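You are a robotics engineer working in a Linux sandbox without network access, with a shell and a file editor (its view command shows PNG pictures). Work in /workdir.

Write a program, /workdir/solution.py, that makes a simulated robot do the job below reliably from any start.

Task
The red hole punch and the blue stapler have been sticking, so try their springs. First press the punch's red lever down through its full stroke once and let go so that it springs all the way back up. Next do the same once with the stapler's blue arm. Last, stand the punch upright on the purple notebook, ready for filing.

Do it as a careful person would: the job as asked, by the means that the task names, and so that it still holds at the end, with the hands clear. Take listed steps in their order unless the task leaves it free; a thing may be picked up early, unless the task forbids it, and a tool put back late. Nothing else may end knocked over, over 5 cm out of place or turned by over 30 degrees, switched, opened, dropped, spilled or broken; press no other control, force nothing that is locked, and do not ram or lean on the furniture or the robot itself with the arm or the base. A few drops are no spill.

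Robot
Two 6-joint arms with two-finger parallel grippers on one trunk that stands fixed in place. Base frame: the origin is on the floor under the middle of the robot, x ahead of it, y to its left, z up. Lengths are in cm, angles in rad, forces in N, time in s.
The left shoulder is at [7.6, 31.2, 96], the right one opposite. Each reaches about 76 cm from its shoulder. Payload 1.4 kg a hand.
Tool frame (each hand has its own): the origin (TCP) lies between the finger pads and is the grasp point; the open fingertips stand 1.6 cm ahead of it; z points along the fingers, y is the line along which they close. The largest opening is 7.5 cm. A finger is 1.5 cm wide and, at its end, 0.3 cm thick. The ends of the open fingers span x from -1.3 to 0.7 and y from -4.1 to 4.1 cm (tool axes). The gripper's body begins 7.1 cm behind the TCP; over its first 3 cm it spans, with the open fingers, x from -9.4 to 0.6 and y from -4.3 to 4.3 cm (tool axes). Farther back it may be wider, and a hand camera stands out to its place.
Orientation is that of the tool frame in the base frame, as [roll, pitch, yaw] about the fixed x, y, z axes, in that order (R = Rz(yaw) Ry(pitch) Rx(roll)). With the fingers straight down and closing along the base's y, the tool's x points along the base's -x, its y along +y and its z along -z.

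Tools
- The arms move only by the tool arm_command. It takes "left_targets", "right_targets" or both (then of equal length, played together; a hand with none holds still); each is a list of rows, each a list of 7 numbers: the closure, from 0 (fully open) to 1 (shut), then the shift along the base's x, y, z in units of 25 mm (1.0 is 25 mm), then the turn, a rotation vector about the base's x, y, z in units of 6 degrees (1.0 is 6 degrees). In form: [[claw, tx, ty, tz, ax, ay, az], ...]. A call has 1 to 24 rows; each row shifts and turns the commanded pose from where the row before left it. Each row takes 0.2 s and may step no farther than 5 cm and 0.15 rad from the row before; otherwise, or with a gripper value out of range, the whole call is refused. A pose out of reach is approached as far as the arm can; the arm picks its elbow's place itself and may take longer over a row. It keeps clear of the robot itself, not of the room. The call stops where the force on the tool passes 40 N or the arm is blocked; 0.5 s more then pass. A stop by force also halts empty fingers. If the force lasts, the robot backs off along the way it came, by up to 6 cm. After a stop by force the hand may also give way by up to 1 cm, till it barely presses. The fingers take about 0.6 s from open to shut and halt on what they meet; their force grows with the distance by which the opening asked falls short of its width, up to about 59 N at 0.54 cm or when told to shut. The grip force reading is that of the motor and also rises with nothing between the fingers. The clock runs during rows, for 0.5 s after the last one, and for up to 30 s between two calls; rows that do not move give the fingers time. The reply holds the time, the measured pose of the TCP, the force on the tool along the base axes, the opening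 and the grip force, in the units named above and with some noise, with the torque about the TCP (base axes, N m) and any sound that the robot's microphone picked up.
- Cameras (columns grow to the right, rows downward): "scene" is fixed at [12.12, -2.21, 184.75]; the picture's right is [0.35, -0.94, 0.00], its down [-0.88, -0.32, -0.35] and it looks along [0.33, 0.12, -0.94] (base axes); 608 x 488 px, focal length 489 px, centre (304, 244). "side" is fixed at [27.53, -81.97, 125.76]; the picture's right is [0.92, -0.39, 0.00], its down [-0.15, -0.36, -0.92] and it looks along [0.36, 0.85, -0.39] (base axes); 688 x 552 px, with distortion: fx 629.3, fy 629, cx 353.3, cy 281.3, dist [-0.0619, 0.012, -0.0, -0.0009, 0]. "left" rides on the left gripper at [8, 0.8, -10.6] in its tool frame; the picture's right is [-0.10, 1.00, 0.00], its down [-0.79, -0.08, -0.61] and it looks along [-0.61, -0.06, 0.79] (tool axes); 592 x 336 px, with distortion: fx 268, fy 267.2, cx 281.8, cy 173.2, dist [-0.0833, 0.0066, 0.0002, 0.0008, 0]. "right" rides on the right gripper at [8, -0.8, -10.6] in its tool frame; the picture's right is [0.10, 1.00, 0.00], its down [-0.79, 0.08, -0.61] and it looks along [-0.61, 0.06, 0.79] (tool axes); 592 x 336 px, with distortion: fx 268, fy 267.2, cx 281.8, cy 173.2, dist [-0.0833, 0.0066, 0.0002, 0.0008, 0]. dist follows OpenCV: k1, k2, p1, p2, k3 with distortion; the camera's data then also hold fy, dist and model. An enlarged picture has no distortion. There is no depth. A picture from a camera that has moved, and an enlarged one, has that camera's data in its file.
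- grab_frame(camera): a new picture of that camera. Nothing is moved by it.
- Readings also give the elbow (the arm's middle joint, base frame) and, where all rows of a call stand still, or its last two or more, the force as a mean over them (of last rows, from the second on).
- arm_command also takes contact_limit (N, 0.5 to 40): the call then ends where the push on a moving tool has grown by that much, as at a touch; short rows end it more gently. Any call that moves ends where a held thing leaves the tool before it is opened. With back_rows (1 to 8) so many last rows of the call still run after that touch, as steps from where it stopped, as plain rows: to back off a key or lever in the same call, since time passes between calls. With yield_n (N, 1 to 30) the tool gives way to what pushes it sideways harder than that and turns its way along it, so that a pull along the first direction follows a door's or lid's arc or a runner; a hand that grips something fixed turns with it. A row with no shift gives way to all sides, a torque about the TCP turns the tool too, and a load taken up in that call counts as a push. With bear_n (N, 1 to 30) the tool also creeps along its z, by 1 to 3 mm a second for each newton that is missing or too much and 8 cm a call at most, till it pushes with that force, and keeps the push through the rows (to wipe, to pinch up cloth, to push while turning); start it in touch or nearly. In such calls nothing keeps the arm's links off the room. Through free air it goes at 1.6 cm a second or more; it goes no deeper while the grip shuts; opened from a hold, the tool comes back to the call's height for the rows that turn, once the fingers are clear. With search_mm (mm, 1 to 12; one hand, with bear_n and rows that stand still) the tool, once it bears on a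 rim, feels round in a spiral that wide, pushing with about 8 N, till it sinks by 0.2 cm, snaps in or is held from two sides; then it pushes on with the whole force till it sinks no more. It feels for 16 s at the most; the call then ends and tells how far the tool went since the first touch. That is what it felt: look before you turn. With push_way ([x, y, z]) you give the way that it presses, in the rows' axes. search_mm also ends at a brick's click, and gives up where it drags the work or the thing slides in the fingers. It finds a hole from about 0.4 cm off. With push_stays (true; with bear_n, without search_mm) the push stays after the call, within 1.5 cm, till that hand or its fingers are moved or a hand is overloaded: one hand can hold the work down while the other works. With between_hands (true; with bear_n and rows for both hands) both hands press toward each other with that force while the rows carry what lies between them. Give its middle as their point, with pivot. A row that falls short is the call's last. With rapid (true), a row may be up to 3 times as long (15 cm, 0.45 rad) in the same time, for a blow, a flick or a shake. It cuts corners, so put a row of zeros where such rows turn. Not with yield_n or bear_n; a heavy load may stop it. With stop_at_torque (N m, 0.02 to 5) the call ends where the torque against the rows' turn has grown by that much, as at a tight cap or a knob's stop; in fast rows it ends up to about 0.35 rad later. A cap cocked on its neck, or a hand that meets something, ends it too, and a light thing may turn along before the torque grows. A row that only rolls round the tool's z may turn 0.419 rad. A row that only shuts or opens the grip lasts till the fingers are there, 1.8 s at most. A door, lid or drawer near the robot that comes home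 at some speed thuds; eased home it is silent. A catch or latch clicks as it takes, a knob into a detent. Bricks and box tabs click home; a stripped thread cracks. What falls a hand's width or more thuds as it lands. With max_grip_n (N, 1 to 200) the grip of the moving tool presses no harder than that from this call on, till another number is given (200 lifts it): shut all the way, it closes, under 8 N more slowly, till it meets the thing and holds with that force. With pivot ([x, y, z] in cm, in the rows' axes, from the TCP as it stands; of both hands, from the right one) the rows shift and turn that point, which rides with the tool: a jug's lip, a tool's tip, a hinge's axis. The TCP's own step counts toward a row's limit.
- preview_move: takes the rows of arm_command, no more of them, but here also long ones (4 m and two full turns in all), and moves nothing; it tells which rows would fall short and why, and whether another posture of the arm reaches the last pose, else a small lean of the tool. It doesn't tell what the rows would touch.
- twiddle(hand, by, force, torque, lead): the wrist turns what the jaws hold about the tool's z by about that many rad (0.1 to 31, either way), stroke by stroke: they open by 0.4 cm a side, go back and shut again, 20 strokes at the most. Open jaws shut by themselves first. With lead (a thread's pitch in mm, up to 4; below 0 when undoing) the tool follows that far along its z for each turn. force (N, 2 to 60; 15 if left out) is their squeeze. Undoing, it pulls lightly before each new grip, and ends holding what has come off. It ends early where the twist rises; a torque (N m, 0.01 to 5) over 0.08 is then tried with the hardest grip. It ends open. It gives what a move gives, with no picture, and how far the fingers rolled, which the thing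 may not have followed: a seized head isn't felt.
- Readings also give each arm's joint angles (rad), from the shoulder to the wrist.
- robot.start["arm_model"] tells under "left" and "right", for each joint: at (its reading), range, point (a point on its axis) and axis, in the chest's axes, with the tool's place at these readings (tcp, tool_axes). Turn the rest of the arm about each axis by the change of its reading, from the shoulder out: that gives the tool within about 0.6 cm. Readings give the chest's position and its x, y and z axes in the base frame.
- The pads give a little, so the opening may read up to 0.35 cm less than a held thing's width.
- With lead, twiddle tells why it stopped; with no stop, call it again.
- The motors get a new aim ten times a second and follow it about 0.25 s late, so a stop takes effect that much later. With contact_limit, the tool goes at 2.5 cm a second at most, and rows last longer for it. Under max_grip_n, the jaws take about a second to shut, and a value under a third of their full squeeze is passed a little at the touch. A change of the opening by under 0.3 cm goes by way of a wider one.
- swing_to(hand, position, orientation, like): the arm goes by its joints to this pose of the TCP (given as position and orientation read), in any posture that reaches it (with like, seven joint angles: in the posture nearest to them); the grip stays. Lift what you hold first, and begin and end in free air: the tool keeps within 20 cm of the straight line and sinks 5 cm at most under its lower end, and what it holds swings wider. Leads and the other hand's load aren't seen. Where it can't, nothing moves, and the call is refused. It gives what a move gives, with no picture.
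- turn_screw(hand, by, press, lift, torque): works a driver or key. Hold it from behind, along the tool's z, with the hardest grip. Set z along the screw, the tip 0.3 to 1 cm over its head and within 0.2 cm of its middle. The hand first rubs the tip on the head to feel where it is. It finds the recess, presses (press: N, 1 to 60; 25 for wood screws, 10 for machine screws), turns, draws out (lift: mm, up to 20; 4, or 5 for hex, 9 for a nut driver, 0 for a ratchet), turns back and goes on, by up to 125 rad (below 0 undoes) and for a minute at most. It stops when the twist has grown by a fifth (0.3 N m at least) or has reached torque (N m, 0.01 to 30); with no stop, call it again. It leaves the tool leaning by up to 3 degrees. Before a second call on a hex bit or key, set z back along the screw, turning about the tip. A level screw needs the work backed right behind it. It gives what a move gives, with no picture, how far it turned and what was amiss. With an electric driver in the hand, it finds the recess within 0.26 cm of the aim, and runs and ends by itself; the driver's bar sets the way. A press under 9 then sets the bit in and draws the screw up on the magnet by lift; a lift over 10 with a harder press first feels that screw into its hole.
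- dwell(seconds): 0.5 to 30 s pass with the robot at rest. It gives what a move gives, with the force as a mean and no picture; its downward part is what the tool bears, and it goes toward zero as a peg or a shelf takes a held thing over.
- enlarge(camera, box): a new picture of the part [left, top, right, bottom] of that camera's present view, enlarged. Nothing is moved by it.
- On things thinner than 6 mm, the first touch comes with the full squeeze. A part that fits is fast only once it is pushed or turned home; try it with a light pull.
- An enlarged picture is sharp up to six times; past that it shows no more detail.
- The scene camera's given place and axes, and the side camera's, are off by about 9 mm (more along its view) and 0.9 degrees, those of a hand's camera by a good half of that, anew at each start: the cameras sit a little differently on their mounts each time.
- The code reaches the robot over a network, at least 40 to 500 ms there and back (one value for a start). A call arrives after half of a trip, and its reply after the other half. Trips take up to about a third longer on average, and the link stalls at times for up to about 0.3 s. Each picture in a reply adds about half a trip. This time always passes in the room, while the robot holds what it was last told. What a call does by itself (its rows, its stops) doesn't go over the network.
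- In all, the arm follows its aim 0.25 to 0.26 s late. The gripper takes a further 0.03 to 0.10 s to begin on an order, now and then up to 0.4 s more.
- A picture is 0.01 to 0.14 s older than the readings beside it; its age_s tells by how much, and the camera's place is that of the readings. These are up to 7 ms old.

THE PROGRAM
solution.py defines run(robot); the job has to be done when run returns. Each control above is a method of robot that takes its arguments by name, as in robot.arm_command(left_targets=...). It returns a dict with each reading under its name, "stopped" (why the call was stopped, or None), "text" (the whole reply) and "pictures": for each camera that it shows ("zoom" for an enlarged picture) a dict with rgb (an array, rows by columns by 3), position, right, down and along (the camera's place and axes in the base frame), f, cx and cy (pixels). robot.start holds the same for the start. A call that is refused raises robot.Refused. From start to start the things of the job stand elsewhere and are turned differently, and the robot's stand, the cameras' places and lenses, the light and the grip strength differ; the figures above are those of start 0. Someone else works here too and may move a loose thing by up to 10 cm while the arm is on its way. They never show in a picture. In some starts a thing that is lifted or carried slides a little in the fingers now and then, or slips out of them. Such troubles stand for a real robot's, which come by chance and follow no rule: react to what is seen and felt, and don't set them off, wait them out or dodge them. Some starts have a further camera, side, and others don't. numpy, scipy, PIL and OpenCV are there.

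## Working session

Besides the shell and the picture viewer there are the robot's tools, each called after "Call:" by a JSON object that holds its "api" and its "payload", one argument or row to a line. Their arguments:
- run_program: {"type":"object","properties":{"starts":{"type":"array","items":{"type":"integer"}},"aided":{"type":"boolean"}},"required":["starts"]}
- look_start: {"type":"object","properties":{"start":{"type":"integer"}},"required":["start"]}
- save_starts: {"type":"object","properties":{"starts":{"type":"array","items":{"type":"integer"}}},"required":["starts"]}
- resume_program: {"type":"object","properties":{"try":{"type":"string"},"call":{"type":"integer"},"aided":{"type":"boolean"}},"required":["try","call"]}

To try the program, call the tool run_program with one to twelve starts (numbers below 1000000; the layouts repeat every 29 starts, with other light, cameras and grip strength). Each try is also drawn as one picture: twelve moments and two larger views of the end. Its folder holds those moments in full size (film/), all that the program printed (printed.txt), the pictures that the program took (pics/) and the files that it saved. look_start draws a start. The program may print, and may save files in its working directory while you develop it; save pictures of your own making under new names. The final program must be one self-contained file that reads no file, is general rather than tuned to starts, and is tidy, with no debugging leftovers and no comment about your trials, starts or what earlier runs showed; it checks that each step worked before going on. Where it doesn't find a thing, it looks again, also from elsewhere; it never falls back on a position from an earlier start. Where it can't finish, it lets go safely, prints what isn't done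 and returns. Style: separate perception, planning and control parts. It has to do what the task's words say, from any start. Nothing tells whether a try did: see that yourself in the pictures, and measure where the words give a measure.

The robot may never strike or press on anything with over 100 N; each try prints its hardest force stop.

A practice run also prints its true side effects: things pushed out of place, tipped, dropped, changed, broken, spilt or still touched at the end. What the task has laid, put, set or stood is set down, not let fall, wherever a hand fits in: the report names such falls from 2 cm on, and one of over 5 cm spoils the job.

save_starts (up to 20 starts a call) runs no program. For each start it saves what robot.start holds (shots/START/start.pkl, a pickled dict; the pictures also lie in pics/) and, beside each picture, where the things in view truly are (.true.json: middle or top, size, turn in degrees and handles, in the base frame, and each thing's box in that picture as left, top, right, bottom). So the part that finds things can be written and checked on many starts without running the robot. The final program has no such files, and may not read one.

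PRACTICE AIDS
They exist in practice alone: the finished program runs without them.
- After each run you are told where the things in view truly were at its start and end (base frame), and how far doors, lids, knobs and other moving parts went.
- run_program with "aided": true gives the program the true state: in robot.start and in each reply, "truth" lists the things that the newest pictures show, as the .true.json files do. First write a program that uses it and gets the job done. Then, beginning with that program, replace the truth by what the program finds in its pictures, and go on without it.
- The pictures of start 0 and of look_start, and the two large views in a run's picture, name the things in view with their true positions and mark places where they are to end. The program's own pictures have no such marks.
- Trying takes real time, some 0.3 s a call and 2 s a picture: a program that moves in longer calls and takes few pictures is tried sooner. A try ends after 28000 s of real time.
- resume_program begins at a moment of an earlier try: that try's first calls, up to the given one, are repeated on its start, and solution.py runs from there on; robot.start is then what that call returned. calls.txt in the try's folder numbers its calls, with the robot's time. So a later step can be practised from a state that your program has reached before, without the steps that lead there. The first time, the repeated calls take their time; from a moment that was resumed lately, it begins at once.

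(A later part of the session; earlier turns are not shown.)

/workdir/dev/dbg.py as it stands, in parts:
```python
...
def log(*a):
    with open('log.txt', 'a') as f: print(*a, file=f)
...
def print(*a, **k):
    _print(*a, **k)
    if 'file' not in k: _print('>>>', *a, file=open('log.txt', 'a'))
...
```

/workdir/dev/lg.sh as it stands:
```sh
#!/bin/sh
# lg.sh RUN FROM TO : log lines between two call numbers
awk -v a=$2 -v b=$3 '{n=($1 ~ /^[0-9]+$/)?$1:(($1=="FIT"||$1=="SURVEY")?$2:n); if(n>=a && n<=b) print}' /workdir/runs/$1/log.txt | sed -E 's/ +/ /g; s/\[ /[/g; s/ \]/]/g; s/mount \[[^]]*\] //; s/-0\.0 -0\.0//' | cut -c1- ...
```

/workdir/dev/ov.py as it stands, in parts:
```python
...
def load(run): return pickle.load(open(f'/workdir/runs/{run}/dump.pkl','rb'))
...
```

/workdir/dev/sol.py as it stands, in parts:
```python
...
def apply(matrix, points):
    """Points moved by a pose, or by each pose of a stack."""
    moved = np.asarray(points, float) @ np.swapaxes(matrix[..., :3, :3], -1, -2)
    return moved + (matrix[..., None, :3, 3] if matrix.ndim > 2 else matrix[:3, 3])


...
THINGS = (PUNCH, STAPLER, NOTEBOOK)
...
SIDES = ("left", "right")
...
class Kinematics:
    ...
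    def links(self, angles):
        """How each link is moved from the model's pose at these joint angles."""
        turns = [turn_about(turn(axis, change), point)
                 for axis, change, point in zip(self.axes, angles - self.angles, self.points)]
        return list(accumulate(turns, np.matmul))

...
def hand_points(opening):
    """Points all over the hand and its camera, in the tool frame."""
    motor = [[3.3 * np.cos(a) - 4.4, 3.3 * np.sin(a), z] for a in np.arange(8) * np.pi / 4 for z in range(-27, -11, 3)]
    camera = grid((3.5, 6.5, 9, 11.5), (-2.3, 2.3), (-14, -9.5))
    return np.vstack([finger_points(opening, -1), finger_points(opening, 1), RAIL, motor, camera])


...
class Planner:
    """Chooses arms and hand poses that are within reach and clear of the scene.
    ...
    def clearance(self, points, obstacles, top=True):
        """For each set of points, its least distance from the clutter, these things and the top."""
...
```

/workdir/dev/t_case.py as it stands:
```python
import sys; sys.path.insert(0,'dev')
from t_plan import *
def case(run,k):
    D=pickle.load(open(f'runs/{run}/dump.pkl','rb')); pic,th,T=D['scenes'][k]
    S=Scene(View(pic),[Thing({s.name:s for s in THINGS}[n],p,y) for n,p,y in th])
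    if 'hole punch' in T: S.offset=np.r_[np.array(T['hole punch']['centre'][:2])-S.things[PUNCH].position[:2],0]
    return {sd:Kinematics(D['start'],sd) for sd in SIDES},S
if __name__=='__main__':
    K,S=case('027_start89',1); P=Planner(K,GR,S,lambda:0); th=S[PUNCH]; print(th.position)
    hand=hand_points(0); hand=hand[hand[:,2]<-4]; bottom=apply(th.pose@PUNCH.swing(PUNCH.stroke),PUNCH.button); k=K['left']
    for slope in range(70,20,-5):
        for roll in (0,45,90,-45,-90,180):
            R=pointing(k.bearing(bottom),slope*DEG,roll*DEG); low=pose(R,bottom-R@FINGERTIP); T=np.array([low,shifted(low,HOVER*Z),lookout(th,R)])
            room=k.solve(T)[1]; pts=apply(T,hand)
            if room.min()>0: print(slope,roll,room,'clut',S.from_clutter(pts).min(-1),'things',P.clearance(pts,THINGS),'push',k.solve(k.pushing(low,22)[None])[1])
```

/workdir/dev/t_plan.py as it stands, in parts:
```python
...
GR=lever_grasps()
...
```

Call:
{"api": "run_program", "payload": {
  "starts": [146,147,157],
  "aided": true
}}

```text
start 146: the program ran to its end; ended at 133 s after 76 calls; force stops 0; side effects: none; picture: runs/031_start146/film.png
truly, at the start (base frame, cm): hole punch lever middle [62.8, 20.5, 85.8], turned to -0.0 degrees (shut 0.0, open 16.0); stapler arm middle [59.1, 10.0, 84.1], turned to -0.0 degrees (shut 0.0, open 9.0); hole punch middle [62.6, 21.5, 81.9], turned 10.0 degrees; notebook middle [60.7, -21.8, 80.6], turned 174.0 degrees; sponge middle [58.7, -40.0, 81.6]; mug middle [60.7, -3.0, 84.7], turned 150.0 degrees; spray bottle middle [76.7, -38.0, 93.5], turned -90.0 degrees; spray bottle trigger middle [76.7, -34.3, 102.5], turned to -0.0 degrees (shut 0.0, open 20.0); stapler middle [59.0, 10.0, 81.6], turned 0.0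 degrees; tumbler middle [78.7, -10.0, 84.6], turned 0.0 degrees
truly, at the end (base frame, cm): hole punch lever middle [59.4, -21.2, 87.1], turned to -0.0 degrees (shut 0.0, open 16.0); stapler arm middle [59.1, 10.0, 84.1], turned to -0.0 degrees (shut 0.0, open 9.0); hole punch middle [60.4, -21.4, 83.2], turned -102.0 degrees; notebook middle [60.7, -21.8, 80.6], turned 174.0 degrees; sponge middle [58.7, -40.0, 81.6]
truly, parts that move: hole punch lever turns from 0 (shut) to 16 (open) degrees: -0 at the start, -0 to 1.4 on the way, -0 at the end; stapler arm turns from 0 (shut) to 9 (open) degrees: -0 at the start, -0 to -0 on the way, -0 at the end; spray bottle trigger turns from 0 (shut) to 20 (open) degrees: -0 at the start, -0 to -0 on the way, -0 at the end; top sideboard drawer slides from 0 (shut) to 308 (open) mm: 0 at the start, 0 to 0 on the way, 0 at the end; right sideboard door turns from 0 (shut) to 108 (open) degrees: 0 at the start, 0 to 0 on the way, 0 at the end
Done.

start 147: the program ran to its end; ended at 115 s after 72 calls; force stops 0; side effects: none; picture: runs/031_start147/film.png
truly, at the start (base frame, cm): hole punch lever middle [67.4, 23.5, 85.8], turned to -0.0 degrees (shut 0.0, open 16.0); stapler arm middle [64.1, 10.0, 84.1], turned to -0.0 degrees (shut 0.0, open 9.0); hole punch middle [66.7, 22.7, 81.9], turned 137.0 degrees; notebook middle [65.5, -23.1, 80.6], turned 89.0 degrees; sponge middle [63.7, -40.0, 81.6]; mug middle [65.7, -3.0, 84.7], turned 150.0 degrees; spray bottle middle [81.7, -38.0, 93.5], turned -90.0 degrees; spray bottle trigger middle [81.7, -34.3, 102.5], turned to -0.0 degrees (shut 0.0, open 20.0)
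truly, at the end (base frame, cm): hole punch lever middle [61.9, -21.5, 87.1], turned to -0.0 degrees (shut 0.0, open 16.0); stapler arm middle [64.1, 10.0, 84.1], turned to -0.0 degrees (shut 0.0, open 9.0); hole punch middle [62.1, -22.5, 83.2], turned -166.0 degrees; notebook middle [65.5, -23.1, 80.6], turned 89.0 degrees
truly, parts that move: hole punch lever turns from 0 (shut) to 16 (open) degrees: -0 at the start, -0 to 1.2 on the way, -0 at the end; stapler arm turns from 0 (shut) to 9 (open) degrees: -0 at the start, -0 to -0 on the way, -0 at the end; spray bottle trigger turns from 0 (shut) to 20 (open) degrees: -0 at the start, -0 to -0 on the way, -0 at the end; top sideboard drawer slides from 0 (shut) to 308 (open) mm: 0 at the start, 0 to 0 on the way, 0 at the end
Done.

start 157: the program ran to its end; ended at 116 s after 69 calls; force stops 0; side effects: mug was pushed out of place; picture: runs/031_start157/film.png
truly, at the start (base frame, cm): hole punch lever middle [51.6, 25.4, 85.8], turned to -0.0 degrees (shut 0.0, open 16.0); stapler arm middle [59.1, 10.0, 84.1], turned to -0.0 degrees (shut 0.0, open 9.0); hole punch middle [51.4, 24.4, 81.9], turned 169.0 degrees; notebook middle [58.0, -22.8, 80.6], turned 98.0 degrees; sponge middle [58.7, -40.0, 81.6]; mug middle [60.7, -3.0, 84.7], turned 150.0 degrees; spray bottle middle [76.7, -38.0, 93.5], turned -90.0 degrees; spray bottle trigger middle [76.7, -34.3, 102.5], turned to -0.0 degrees (shut 0.0, open 20.0); tumbler middle [78.7, -10.0, 84.6], turned 0.0 degrees
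truly, at the end (base frame, cm): hole punch lever middle [59.8, -20.6, 87.1], turned to -0.0 degrees (shut 0.0, open 16.0); stapler arm middle [59.1, 10.0, 84.1], turned to -0.0 degrees (shut 0.0, open 9.0); hole punch middle [59.8, -21.6, 83.2], turned 180.0 degrees; notebook middle [58.0, -22.8, 80.6], turned 98.0 degrees; sponge middle [58.7, -40.0, 81.6]
truly, parts that move: hole punch lever turns from 0 (shut) to 16 (open) degrees: -0 at the start, -0 to -0 on the way, -0 at the end; stapler arm turns from 0 (shut) to 9 (open) degrees: -0 at the start, -0 to -0 on the way, -0 at the end; spray bottle trigger turns from 0 (shut) to 20 (open) degrees: -0 at the start, -0 to -0 on the way, -0 at the end; top sideboard drawer slides from 0 (shut) to 308 (open) mm: 0 at the start, 0 to 0 on the way, 0 at the end
Done.
```

```bash
cd /workdir && python3 dev/sum.py 031 | cut -c1-400; sh dev/lg.sh 031_start157 12 70 165 | grep -v '\[0. 0. -0.8\]'
```

```text
031_start146 left d-105/m45/u2.2 aside [53.3 25.9 80. ] yaw 0 h 9.2 | tilt50#31 | right d-15/m10/n2.2 final [ 59.68 -20.44 81.32] yaw -100 h 16.2 | BLOCK#53 | tilt12#54 | >>> Done.
031_start147 left d105/m55/n1.75 aside [58.33 23.1 80. ] yaw 180 h 9.9 | tilt54#30 | left d44/m0/n2.2 final [ 64.99 -22.26 81.31] yaw -170 h 16.2 | >>> Done.
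031_start157 left d105/m35/n2.2 aside [51.25 20.34 80. ] yaw 180 h 8.6 | tilt41#31 | left d59/m10/n2.2 final [ 58.8 -21.81 81.29] yaw 180 h 16.1 | tilt17#51 | >>> Done.
FIT 12 hole punch [51.89 24.92 80.81] yaw 169.7 ang 0.0 skew [1.13 2.2 0.55] m 0.99 c 51 d [-0.04 -0.08 0.07] ERR [0.49 0.52 0.81] 0.7
 13 l [3.17 0.62 -1.85] -> [49.49 28.35 87.41] F [-3.6 -1.1 2.] w 6.08 sl27 P[51.4, 24.4, 81.9] y169 t0  
 14 l [0. 0. 0.] -> [50.43 27.92 88.9] F [-2. -0.5 1.2] w 2.16 sl24 P[51.9, 24.1, 82.9] y171 t11 (far_down -0 side 11)  
 15 l [1.64 -0.48 9.1] -> [49.78 28.19 92.7] F [-0.9 0.6 -8.3] w 0.94 sl33 P[48.9, 25.3, 85.8] y-178 t40 (far_down 6 side 40)  
 16 l [0. 0. 0.] -> [49.75 28.18 92.77] F [2. 0.6 -6.6] w 0.94 sl33 P[48.8, 25.3, 85.9] y-178 t41 (far_down 6 side 41)  
 17 l [1.42 -0.14 3.28] -> [51.25 28.16 95.43] F [6.1 0.9 -4.5] w 0.94 sl28 P[51.0, 25.2, 88.4] y-178 t35 (far_down 5 side 35)  
 18 l [-1.27 -4.88 -0.18] -> [50.18 23.39 96.35] F [-8.1 4. -4.7] w 0.94 sl25 P[50.8, 20.9, 89.3] y-168 t32 (far_down 8 side 31)  
 19 l [2.44 0.47 -0.82] -> [52.55 23.57 95.75] F [-4.9 1.3 -4.1] w 0.94 sl27 P[53.1, 20.5, 88.9] y-168 t33 (far_down 4 side 33)  
 28 l [-0.82 -0.07 -1.56] -> [53.25 23.22 91.18] F [-1.2 0.4 1.3] w 0.94 sl24 P[54.2, 20.3, 84.6] y-169 t30 (far_down 3 side 30)  
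 29 l [0. 0. 0.] -> [53.25 23.25 91.16] F [-2.3 0.4 1.8] w 0.94 sl24 P[54.2, 20.3, 84.6] y-169 t30 (far_down 3 side 30)  
 30 l [-2.38 0.67 -3.56] -> [52.42 23.63 90.5] F [2.5 -1.5 1.3] w 0.94 sl22 P[53.9, 20.3, 84.2] y-170 t26 (far_down -1 side 26)  
 31 l [0. 0. 0.] -> [50.85 23.87 87.56] F [-0.4 -0.6 0.8] w 6.08 sl27 P[52.7, 20.6, 81.9] y-174 t0  
 32 l [0. 0. 0.] -> [50.85 23.87 87.56] F [0.1 -0.3 0.1] w 6.08 sl27 P[52.7, 20.6, 81.9] y-174 t0  
 33 l [0. 0. -0.3] -> [50.93 23.79 87.54] F [1. -0.2 1.6] w 6.08 sl27 P[52.7, 20.6, 81.9] y-174 t0  
 34 l [-5.37 -2.24 4.69] -> [45.67 21.73 91.65] F [5.6 -1.9 -2.1] w 6.08 sl28 P[52.7, 20.6, 81.9] y-174 t0  
 35 l [0. 0. 4.85] -> [45.27 21.82 96.04] F [0.3 1.6 -3.2] w 6.08 sl28 P[52.7, 20.6, 81.9] y-174 t0  
 36 l swing -> [21.87 51.92 99.82] F [-1.9 -3. -2.8] w 6.08 sl75 P[52.7, 20.6, 81.9] y-174 t0  
 37 l [0. 0. 0.] -> [21.94 51.94 99.93] F [-1.2 -2.2 -1.8] w 7.49 sl75 P[52.7, 20.6, 81.9] y-174 t0  
SURVEY 39 hole punch [53.27 21.18 80.01] y-174 m0.97; stapler [59.69 10.68 80.] y-89 m0.96; notebook [58.8 -21.81 79.99] y99 m0.99; off [2.67 0.66 0.] front [-0.01 4
PLAN left d59/m10/n2.2 final [58.8 -21.81 81.29] yaw 180 h 16.1
 40 l swing -> [44.4 26.35 96.78] F [1.7 2.3 3.3] w 7.49 sl16 P[52.7, 20.6, 81.9] y-174 t0  
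FIT 41 hole punch [53.05 20.54 80.33] yaw -174.3 ang 0.0 skew [0.2 1.97 0.16] m 0.98 c 10 d [-0.22 -0.64 0.31] ERR [0.35 -0.06 0.33] -0.3
 42 l [0. 0. 0.] -> [44.36 26.33 96.77] F [-0.5 0.1 1.9] w 4.18 sl16 P[52.7, 20.6, 81.9] y-174 t0  
 43 l [-0.33 -0.75 -9.03] -> [44.01 25.71 87.58] F [0.6 1.7 2.8] w 4.18 sl14 P[52.7, 20.6, 81.9] y-174 t0  
FIT 44 hole punch [52.97 20.49 80.45] yaw -175.6 ang 0.0 skew [0.76 1.11 0.75] m 0.91 c 46 d [-0.08 -0.04 0.12] ERR [0.27 -0.11 0.45] -1.6
 45 l [2.49 -1.09 -0.03] -> [46.39 24.57 87.65] F [-4.7 -0.2 3.7] w 4.18 sl15 P[52.7, 20.6, 81.9] y-174 t0  
FIT 46 hole punch [53.01 20.46 80.48] yaw -174.5 ang 0.0 skew [0.86 0.55 0.59] m 0.93 c 38 d [0.03 -0.04 0.03] ERR [0.31 -0.14 0.48] -0.5
 47 l [3.52 -1.64 -0.49] -> [49.8 22.78 87.27] F [-3.4 0.5 2.8] w 4.18 sl15 P[52.7, 20.6, 81.9] y-174 t0  
 48 l [0. 0. 0.] -> [50.29 22.55 88.01] F [-1.3 0.2 1.] w 0.94 sl14 P[52.8, 20.5, 82.6] y-173 t6 (far_down 2 side 6)  
 49 l [0.44 -0.34 6.69] -> [49.18 22.67 90.14] F [-2.3 0.5 -8.7] w 0.94 sl22 P[50.6, 20.9, 84.1] y-171 t17 (far_down 6 side 16)  
 50 l [0. 0. 0.] -> [49.18 22.65 90.15] F [-0.3 0.2 -7.4] w 0.94 sl22 P[50.6, 20.9, 84.1] y-171 t17 (far_down 6 side 16)  
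 51 l [0.73 0.28 13.14] -> [50.72 22.75 102.44] F [-4.4 -1.9 -5.] w 0.94 sl6 P[53.6, 20.3, 97.0] y-174 t2 (far_down -1 side 1)  
 52 l [-0.81 0.18 0.85] -> [50.3 22.85 103.85] F [6.2 -0.3 -5.9] w 0.94 sl5 P[53.4, 20.4, 98.4] y-175 t2 (far_down -1 side -1)  
 53 l [5.65 -41.91 -1.02] -> [55.62 -18.61 101.24] F [-8.2 9.7 -4.4] w 0.94 sl7 P[58.7, -20.6, 94.7] y176 t7 (far_down 6 side -1)  
FIT 54 hole punch [58.28 -21.51 95.15] yaw 179.3 ang -0.0 skew [-4.99 3.41 2.23] m 0.95 c 37 d [-0.09 -0.06 0.45] ERR [-0.42 -0.91 2.95] 3.3
FIT 54 notebook [59.26 -22.32 80.17] yaw 98.8 ang -0.0 skew [3.87 1.52 0.66] m 1.00 c 2 d [0.46 -0.51 0.18] ERR [1.26 0.48 0.17] 0.8
 55 l [0.94 -0.83 -8.68] -> [56.49 -19.25 91.6] F [-3.9 5.4 -0.7] w 0.94 sl6 P[59.6, -21.4, 85.1] y179 t2 (far_down 0 side 2)  
 61 l [-0.38 0.58 -4.62] -> [56.52 -19.34 89.32] F [0.8 -1. 0.8] w 0.94 sl4 P[59.9, -21.7, 83.3] y179 t2 (far_down -1 side 0) 0.0 -0.0 
 62 l [0. 0. 0.] -> [56.51 -19.34 89.33] F [1.8 -1.7 -0.5] w 4.61 sl4 P[59.9, -21.7, 83.2] y179 t0  
 63 l [0.01 0. -0.31] -> [56.49 -19.36 89.31] F [0.1 0. 1.5] w 4.61 sl4 P[59.9, -21.7, 83.2] y179 t0  
 64 l [-5.68 3.09 3.33] -> [50.83 -16.15 91.27] F [3.8 -3.9 -2.8] w 4.61 sl5 P[59.8, -21.6, 83.2] y180 t0  
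 65 l [0. 0. 5.23] -> [50.85 -16.07 96.93] F [2.7 -2. -2.7] w 4.61 sl4 P[59.8, -21.6, 83.2] y180 t0  
 66 l swing -> [22.2 52.32 99.96] F [3.4 2.6 1.2] w 4.61 sl75 P[59.8, -21.6, 83.2] y180 t0  
 67 l [0. 0. 0.] -> [22.12 52.16 99.93] F [2.1 3.1 1.8] w 7.49 sl75 P[59.8, -21.6, 83.2] y180 t0  
SURVEY 69 hole punch [60.54 -21.27 81.3] y179 m0.96; stapler [59.59 10.34 80.] y-89 m0.95; notebook [58.67 -22.18 79.98] y99 m0.98; off [2.56 0.34 0.] front [0. 44.4
>>> Done.
```

View /workdir/runs/031_start157/film.png

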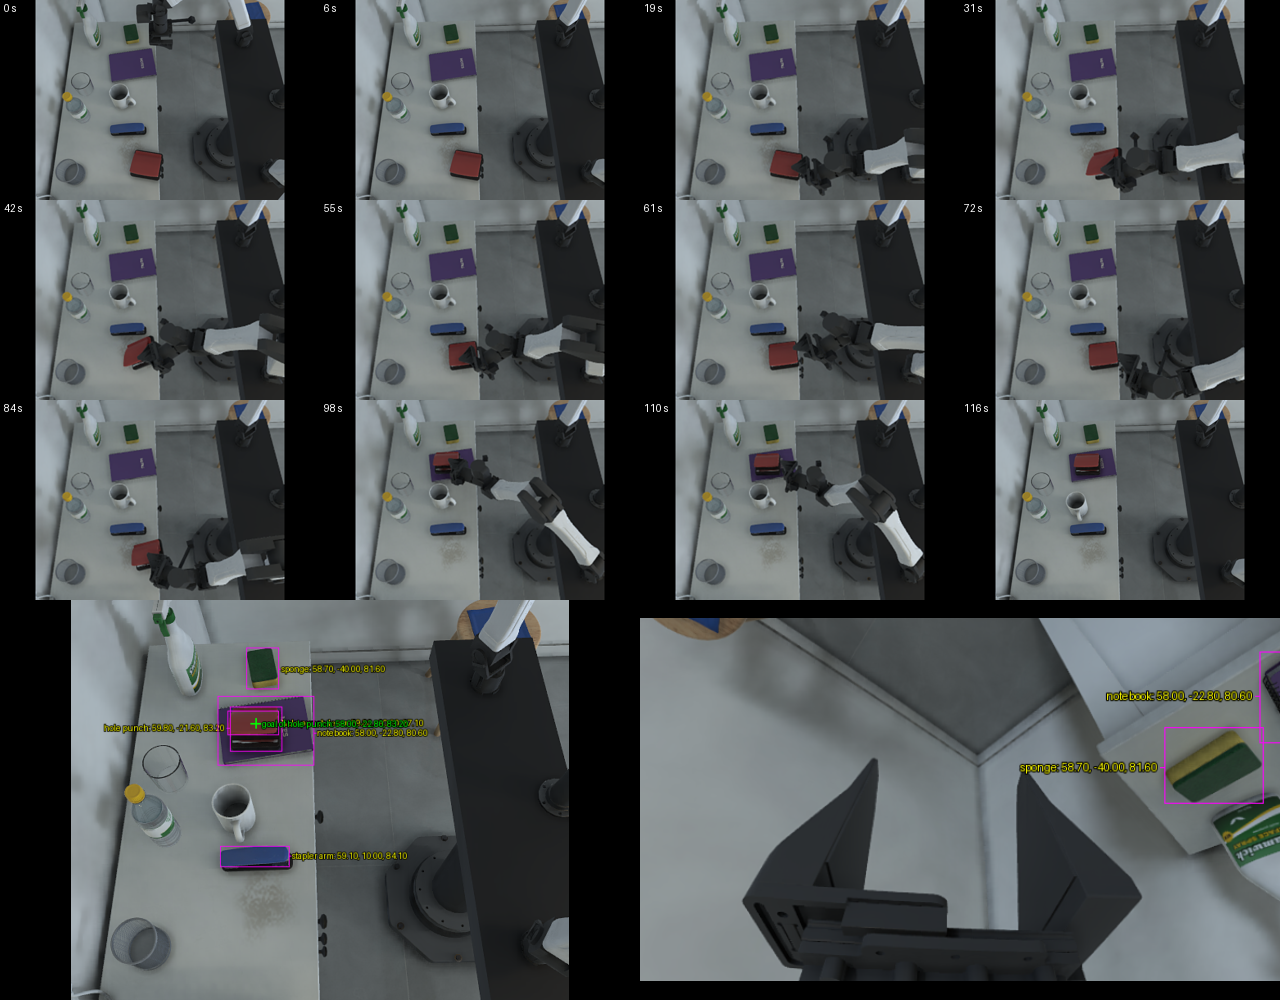

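```bash
cd /workdir; cat > dev/t_swing.py <<'E'
"""clearance of the hand along joint-linear swings in earlier runs"""
import sys; sys.path.insert(0,'dev')
from t_case import *
def path(k,a,b,n=30): return np.array([k.links(a+(b-a)*s)[-1]@k.tool for s in np.linspace(0,1,n)])
for pat in sys.argv[1:]:
  for d in sorted(glob.glob(f'runs/{pat}*'),key=lambda s:int(s.split('start')[1])):
    run=d[5:]; D=pickle.load(open(d+'/dump.pkl','rb')); sv=[int(l.split()[1]) for l in open(d+'/log.txt') if l.startswith('SURVEY')]
    q={sd:np.delete(D['start'][sd+'_joint angles'],2) for sd in SIDES}; w={sd:7.5 for sd in SIDES}; out=[]; cache={}
    for n,c,sd,kw,r,st in D['moves']:
        q1=np.delete(r['joint angles'],2)
        if c=='swing_to':
            parking=kw['position'][0]<30
            j=[i for i,m in enumerate(sv) if m>n][:1] if parking else [i for i,m in enumerate(sv) if m<n][-1:]
            if j:
                if j[0] not in cache: cache[j[0]]=case(run,j[0])
                K,S=cache[j[0]] if not (run=='031_start157' and n==66) else case(run,1); T=path(K[sd],q[sd],q1); P=Planner(K,GR,S,None); pts=apply(T,hand_points(round(w[sd],1)))
                cl=P.clearance(pts,THINGS); k=cl.argmin()
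                out.append(f"#{n}{sd[0]}{'p' if parking else ''} {cl.min():.1f}@{k}"+(f' low{pts[k][:,2].min():.1f}' if cl.min()<2 else ''))
        q[sd]=q1; w[sd]=r['gripper_width']
    print(run,*out)
E
python3 dev/t_swing.py 031 030 025
```

```text
031_start146 #1lp 14.2@17 #3rp 9.9@0 #6l 5.3@21 #36lp 5.2@3 #40r 2.0@23 #73rp 3.0@8
031_start147 #1lp 20.9@23 #3rp 11.0@0 #6l 2.8@28 #35lp 4.0@3 #38l 3.2@25 #69lp 2.6@5
031_start157 #1lp 15.6@0 #3rp 10.0@0 #6l 6.8@18 #36lp 4.4@4 #40l 3.7@22 #66lp 2.4@5
030_start117 #1lp 15.4@20 #3rp 8.4@0 #6l 4.4@29 #31lp 7.1@0 #34l 6.3@29 #55lp 5.9@0 #58l 6.5@29 #93lp 3.0@5
030_start118 #1lp 21.6@6 #3rp 11.2@0 #6l 4.8@29 #30lp 5.0@0 #33l 4.8@28 #54lp 7.1@0
030_start119 #1lp 17.2@14 #3rp 9.8@0 #6l 7.8@29 #30lp 6.7@2 #33l 5.4@21 #54lp 6.9@0 #57l 4.4@27 #84lp 2.6@9 #88l 2.6@24 #94lp 1.7@4 low92.2 #98l 2.5@24 #123lp 1.8@5 low92.2
030_start123 #1lp 20.8@7 #3rp 11.8@1 #6l 2.6@29 #32lp 2.0@0 #35l 3.7@22 #56lp 5.3@6 #59l 0.9@24 low91.4 #88lp 2.7@7 #92r 1.7@23 low92.2 #122rp 3.6@8
030_start124 #1lp 19.2@29 #3rp 9.7@0 #6l 5.3@29 #31lp 6.8@0 #34l 7.0@26 #57lp 7.7@2 #60l 4.1@18 #90lp 1.7@5 low92.2
030_start126 #2lp 8.4@0 #4rp 10.0@0 #7l 5.2@29 #31lp 6.9@0 #34l 6.8@29 #57lp 7.7@0 #60l 4.2@23 #89lp 1.6@4 low90.2
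030_start128 #1lp 19.2@17 #3rp 9.6@0 #6l 7.4@24 #18lp 8.2@0 #22l 6.9@29 #46lp 6.1@0 #49l 6.2@29 #71lp 7.3@0 #74l 5.3@29 #101lp 2.4@4
030_start129 #1lp 12.6@14 #3rp 9.7@0 #6l 7.6@29 #29lp 6.5@0 #32l 6.2@29 #54lp 4.9@0 #57r 2.9@24 #88rp 2.5@9
025_start33 #1lp 17.2@0 #3rp 9.9@0 #6l 6.8@29 #30lp 7.0@0 #33l 3.3@29 #54lp 7.0@0 #57r 1.6@23 low92.1 #88rp 3.2@9
025_start34 #1lp 21.2@5 #3rp 10.6@3 #6l 5.4@29 #32lp 6.7@0 #35l 4.3@29 #57lp 7.0@0 #60l 4.7@27 #88lp 2.4@4
025_start35 #1lp 18.2@3 #3rp 9.9@0 #6l 6.8@29 #29lp 6.7@0 #32l 5.3@29 #54lp 7.1@0 #57r 2.7@23 #88rp 3.9@3
025_start37 #1lp 14.7@17 #3rp 10.1@0 #6l 5.3@29 #22lp 9.2@0 #26l 5.3@29 #51lp 7.0@0 #54l 7.0@27 #77lp 7.8@2 #80l 4.4@17 #110lp 2.2@5
025_start38 #1lp 14.3@13 #3rp 10.7@2 #6l 6.3@29 #32lp 6.9@0 #35l 5.4@29 #57lp 7.2@0 #60l 4.7@24 #90lp 2.8@6
025_start40 #1lp 17.5@8 #3rp 11.3@0 #6l 6.2@29 #31lp 7.1@0 #34l 4.4@29 #55lp 7.3@0 #58l 4.8@23 #86lp 2.3@5
025_start42 #1lp 16.8@26 #3rp 10.0@0 #6l 7.6@29 #30lp 7.2@0 #33l 6.2@29 #54lp 7.2@0 #57r 3.0@24 #87rp 3.8@9
025_start43 #1lp 19.1@29 #3rp 8.7@0 #6l 6.1@29 #30lp 5.9@0 #33l 6.5@28 #53lp 6.7@1 #56l 4.6@19 #86lp 2.4@4
```

```bash
cd /workdir && ls runs/031_start157/film; tail -8 runs/031_start157/calls.txt | cut -c1-250; python3 - <<'E'
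from PIL import Image
import glob
f=sorted(glob.glob('/workdir/runs/031_start157/film/*'))
ims=[Image.open(x) for x in f]; print([i.size for i in ims])
W,H=ims[10].size
o=Image.new('RGB',(1400,700))
for k,i in enumerate((10,11)):
    o.paste(ims[i].crop((int(.12*W),int(.15*H),int(.12*W+.62*H),int(.77*H))).resize((700,700),Image.LANCZOS),(700*k,0))
o.save('/workdir/dev/m1.png')
E
```

```text
00_0s.png
01_6s.png
02_19s.png
03_31s.png
04_42s.png
05_55s.png
06_61s.png
07_72s.png
08_84s.png
09_98s.png
10_110s.png
11_116s.png
62 106.7 s arm_command
63 107.6 s arm_command
64 109.7 s arm_command
65 111.3 s arm_command
66 113.5 s swing_to
67 115.0 s arm_command
68 115.2 s grab_frame
69 115.7 s enlarge
[(640, 400), (640, 400), (640, 400), (640, 400), (640, 400), (640, 400), (640, 400), (640, 400), (640, 400), (640, 400), (640, 400), (640, 400)]
```

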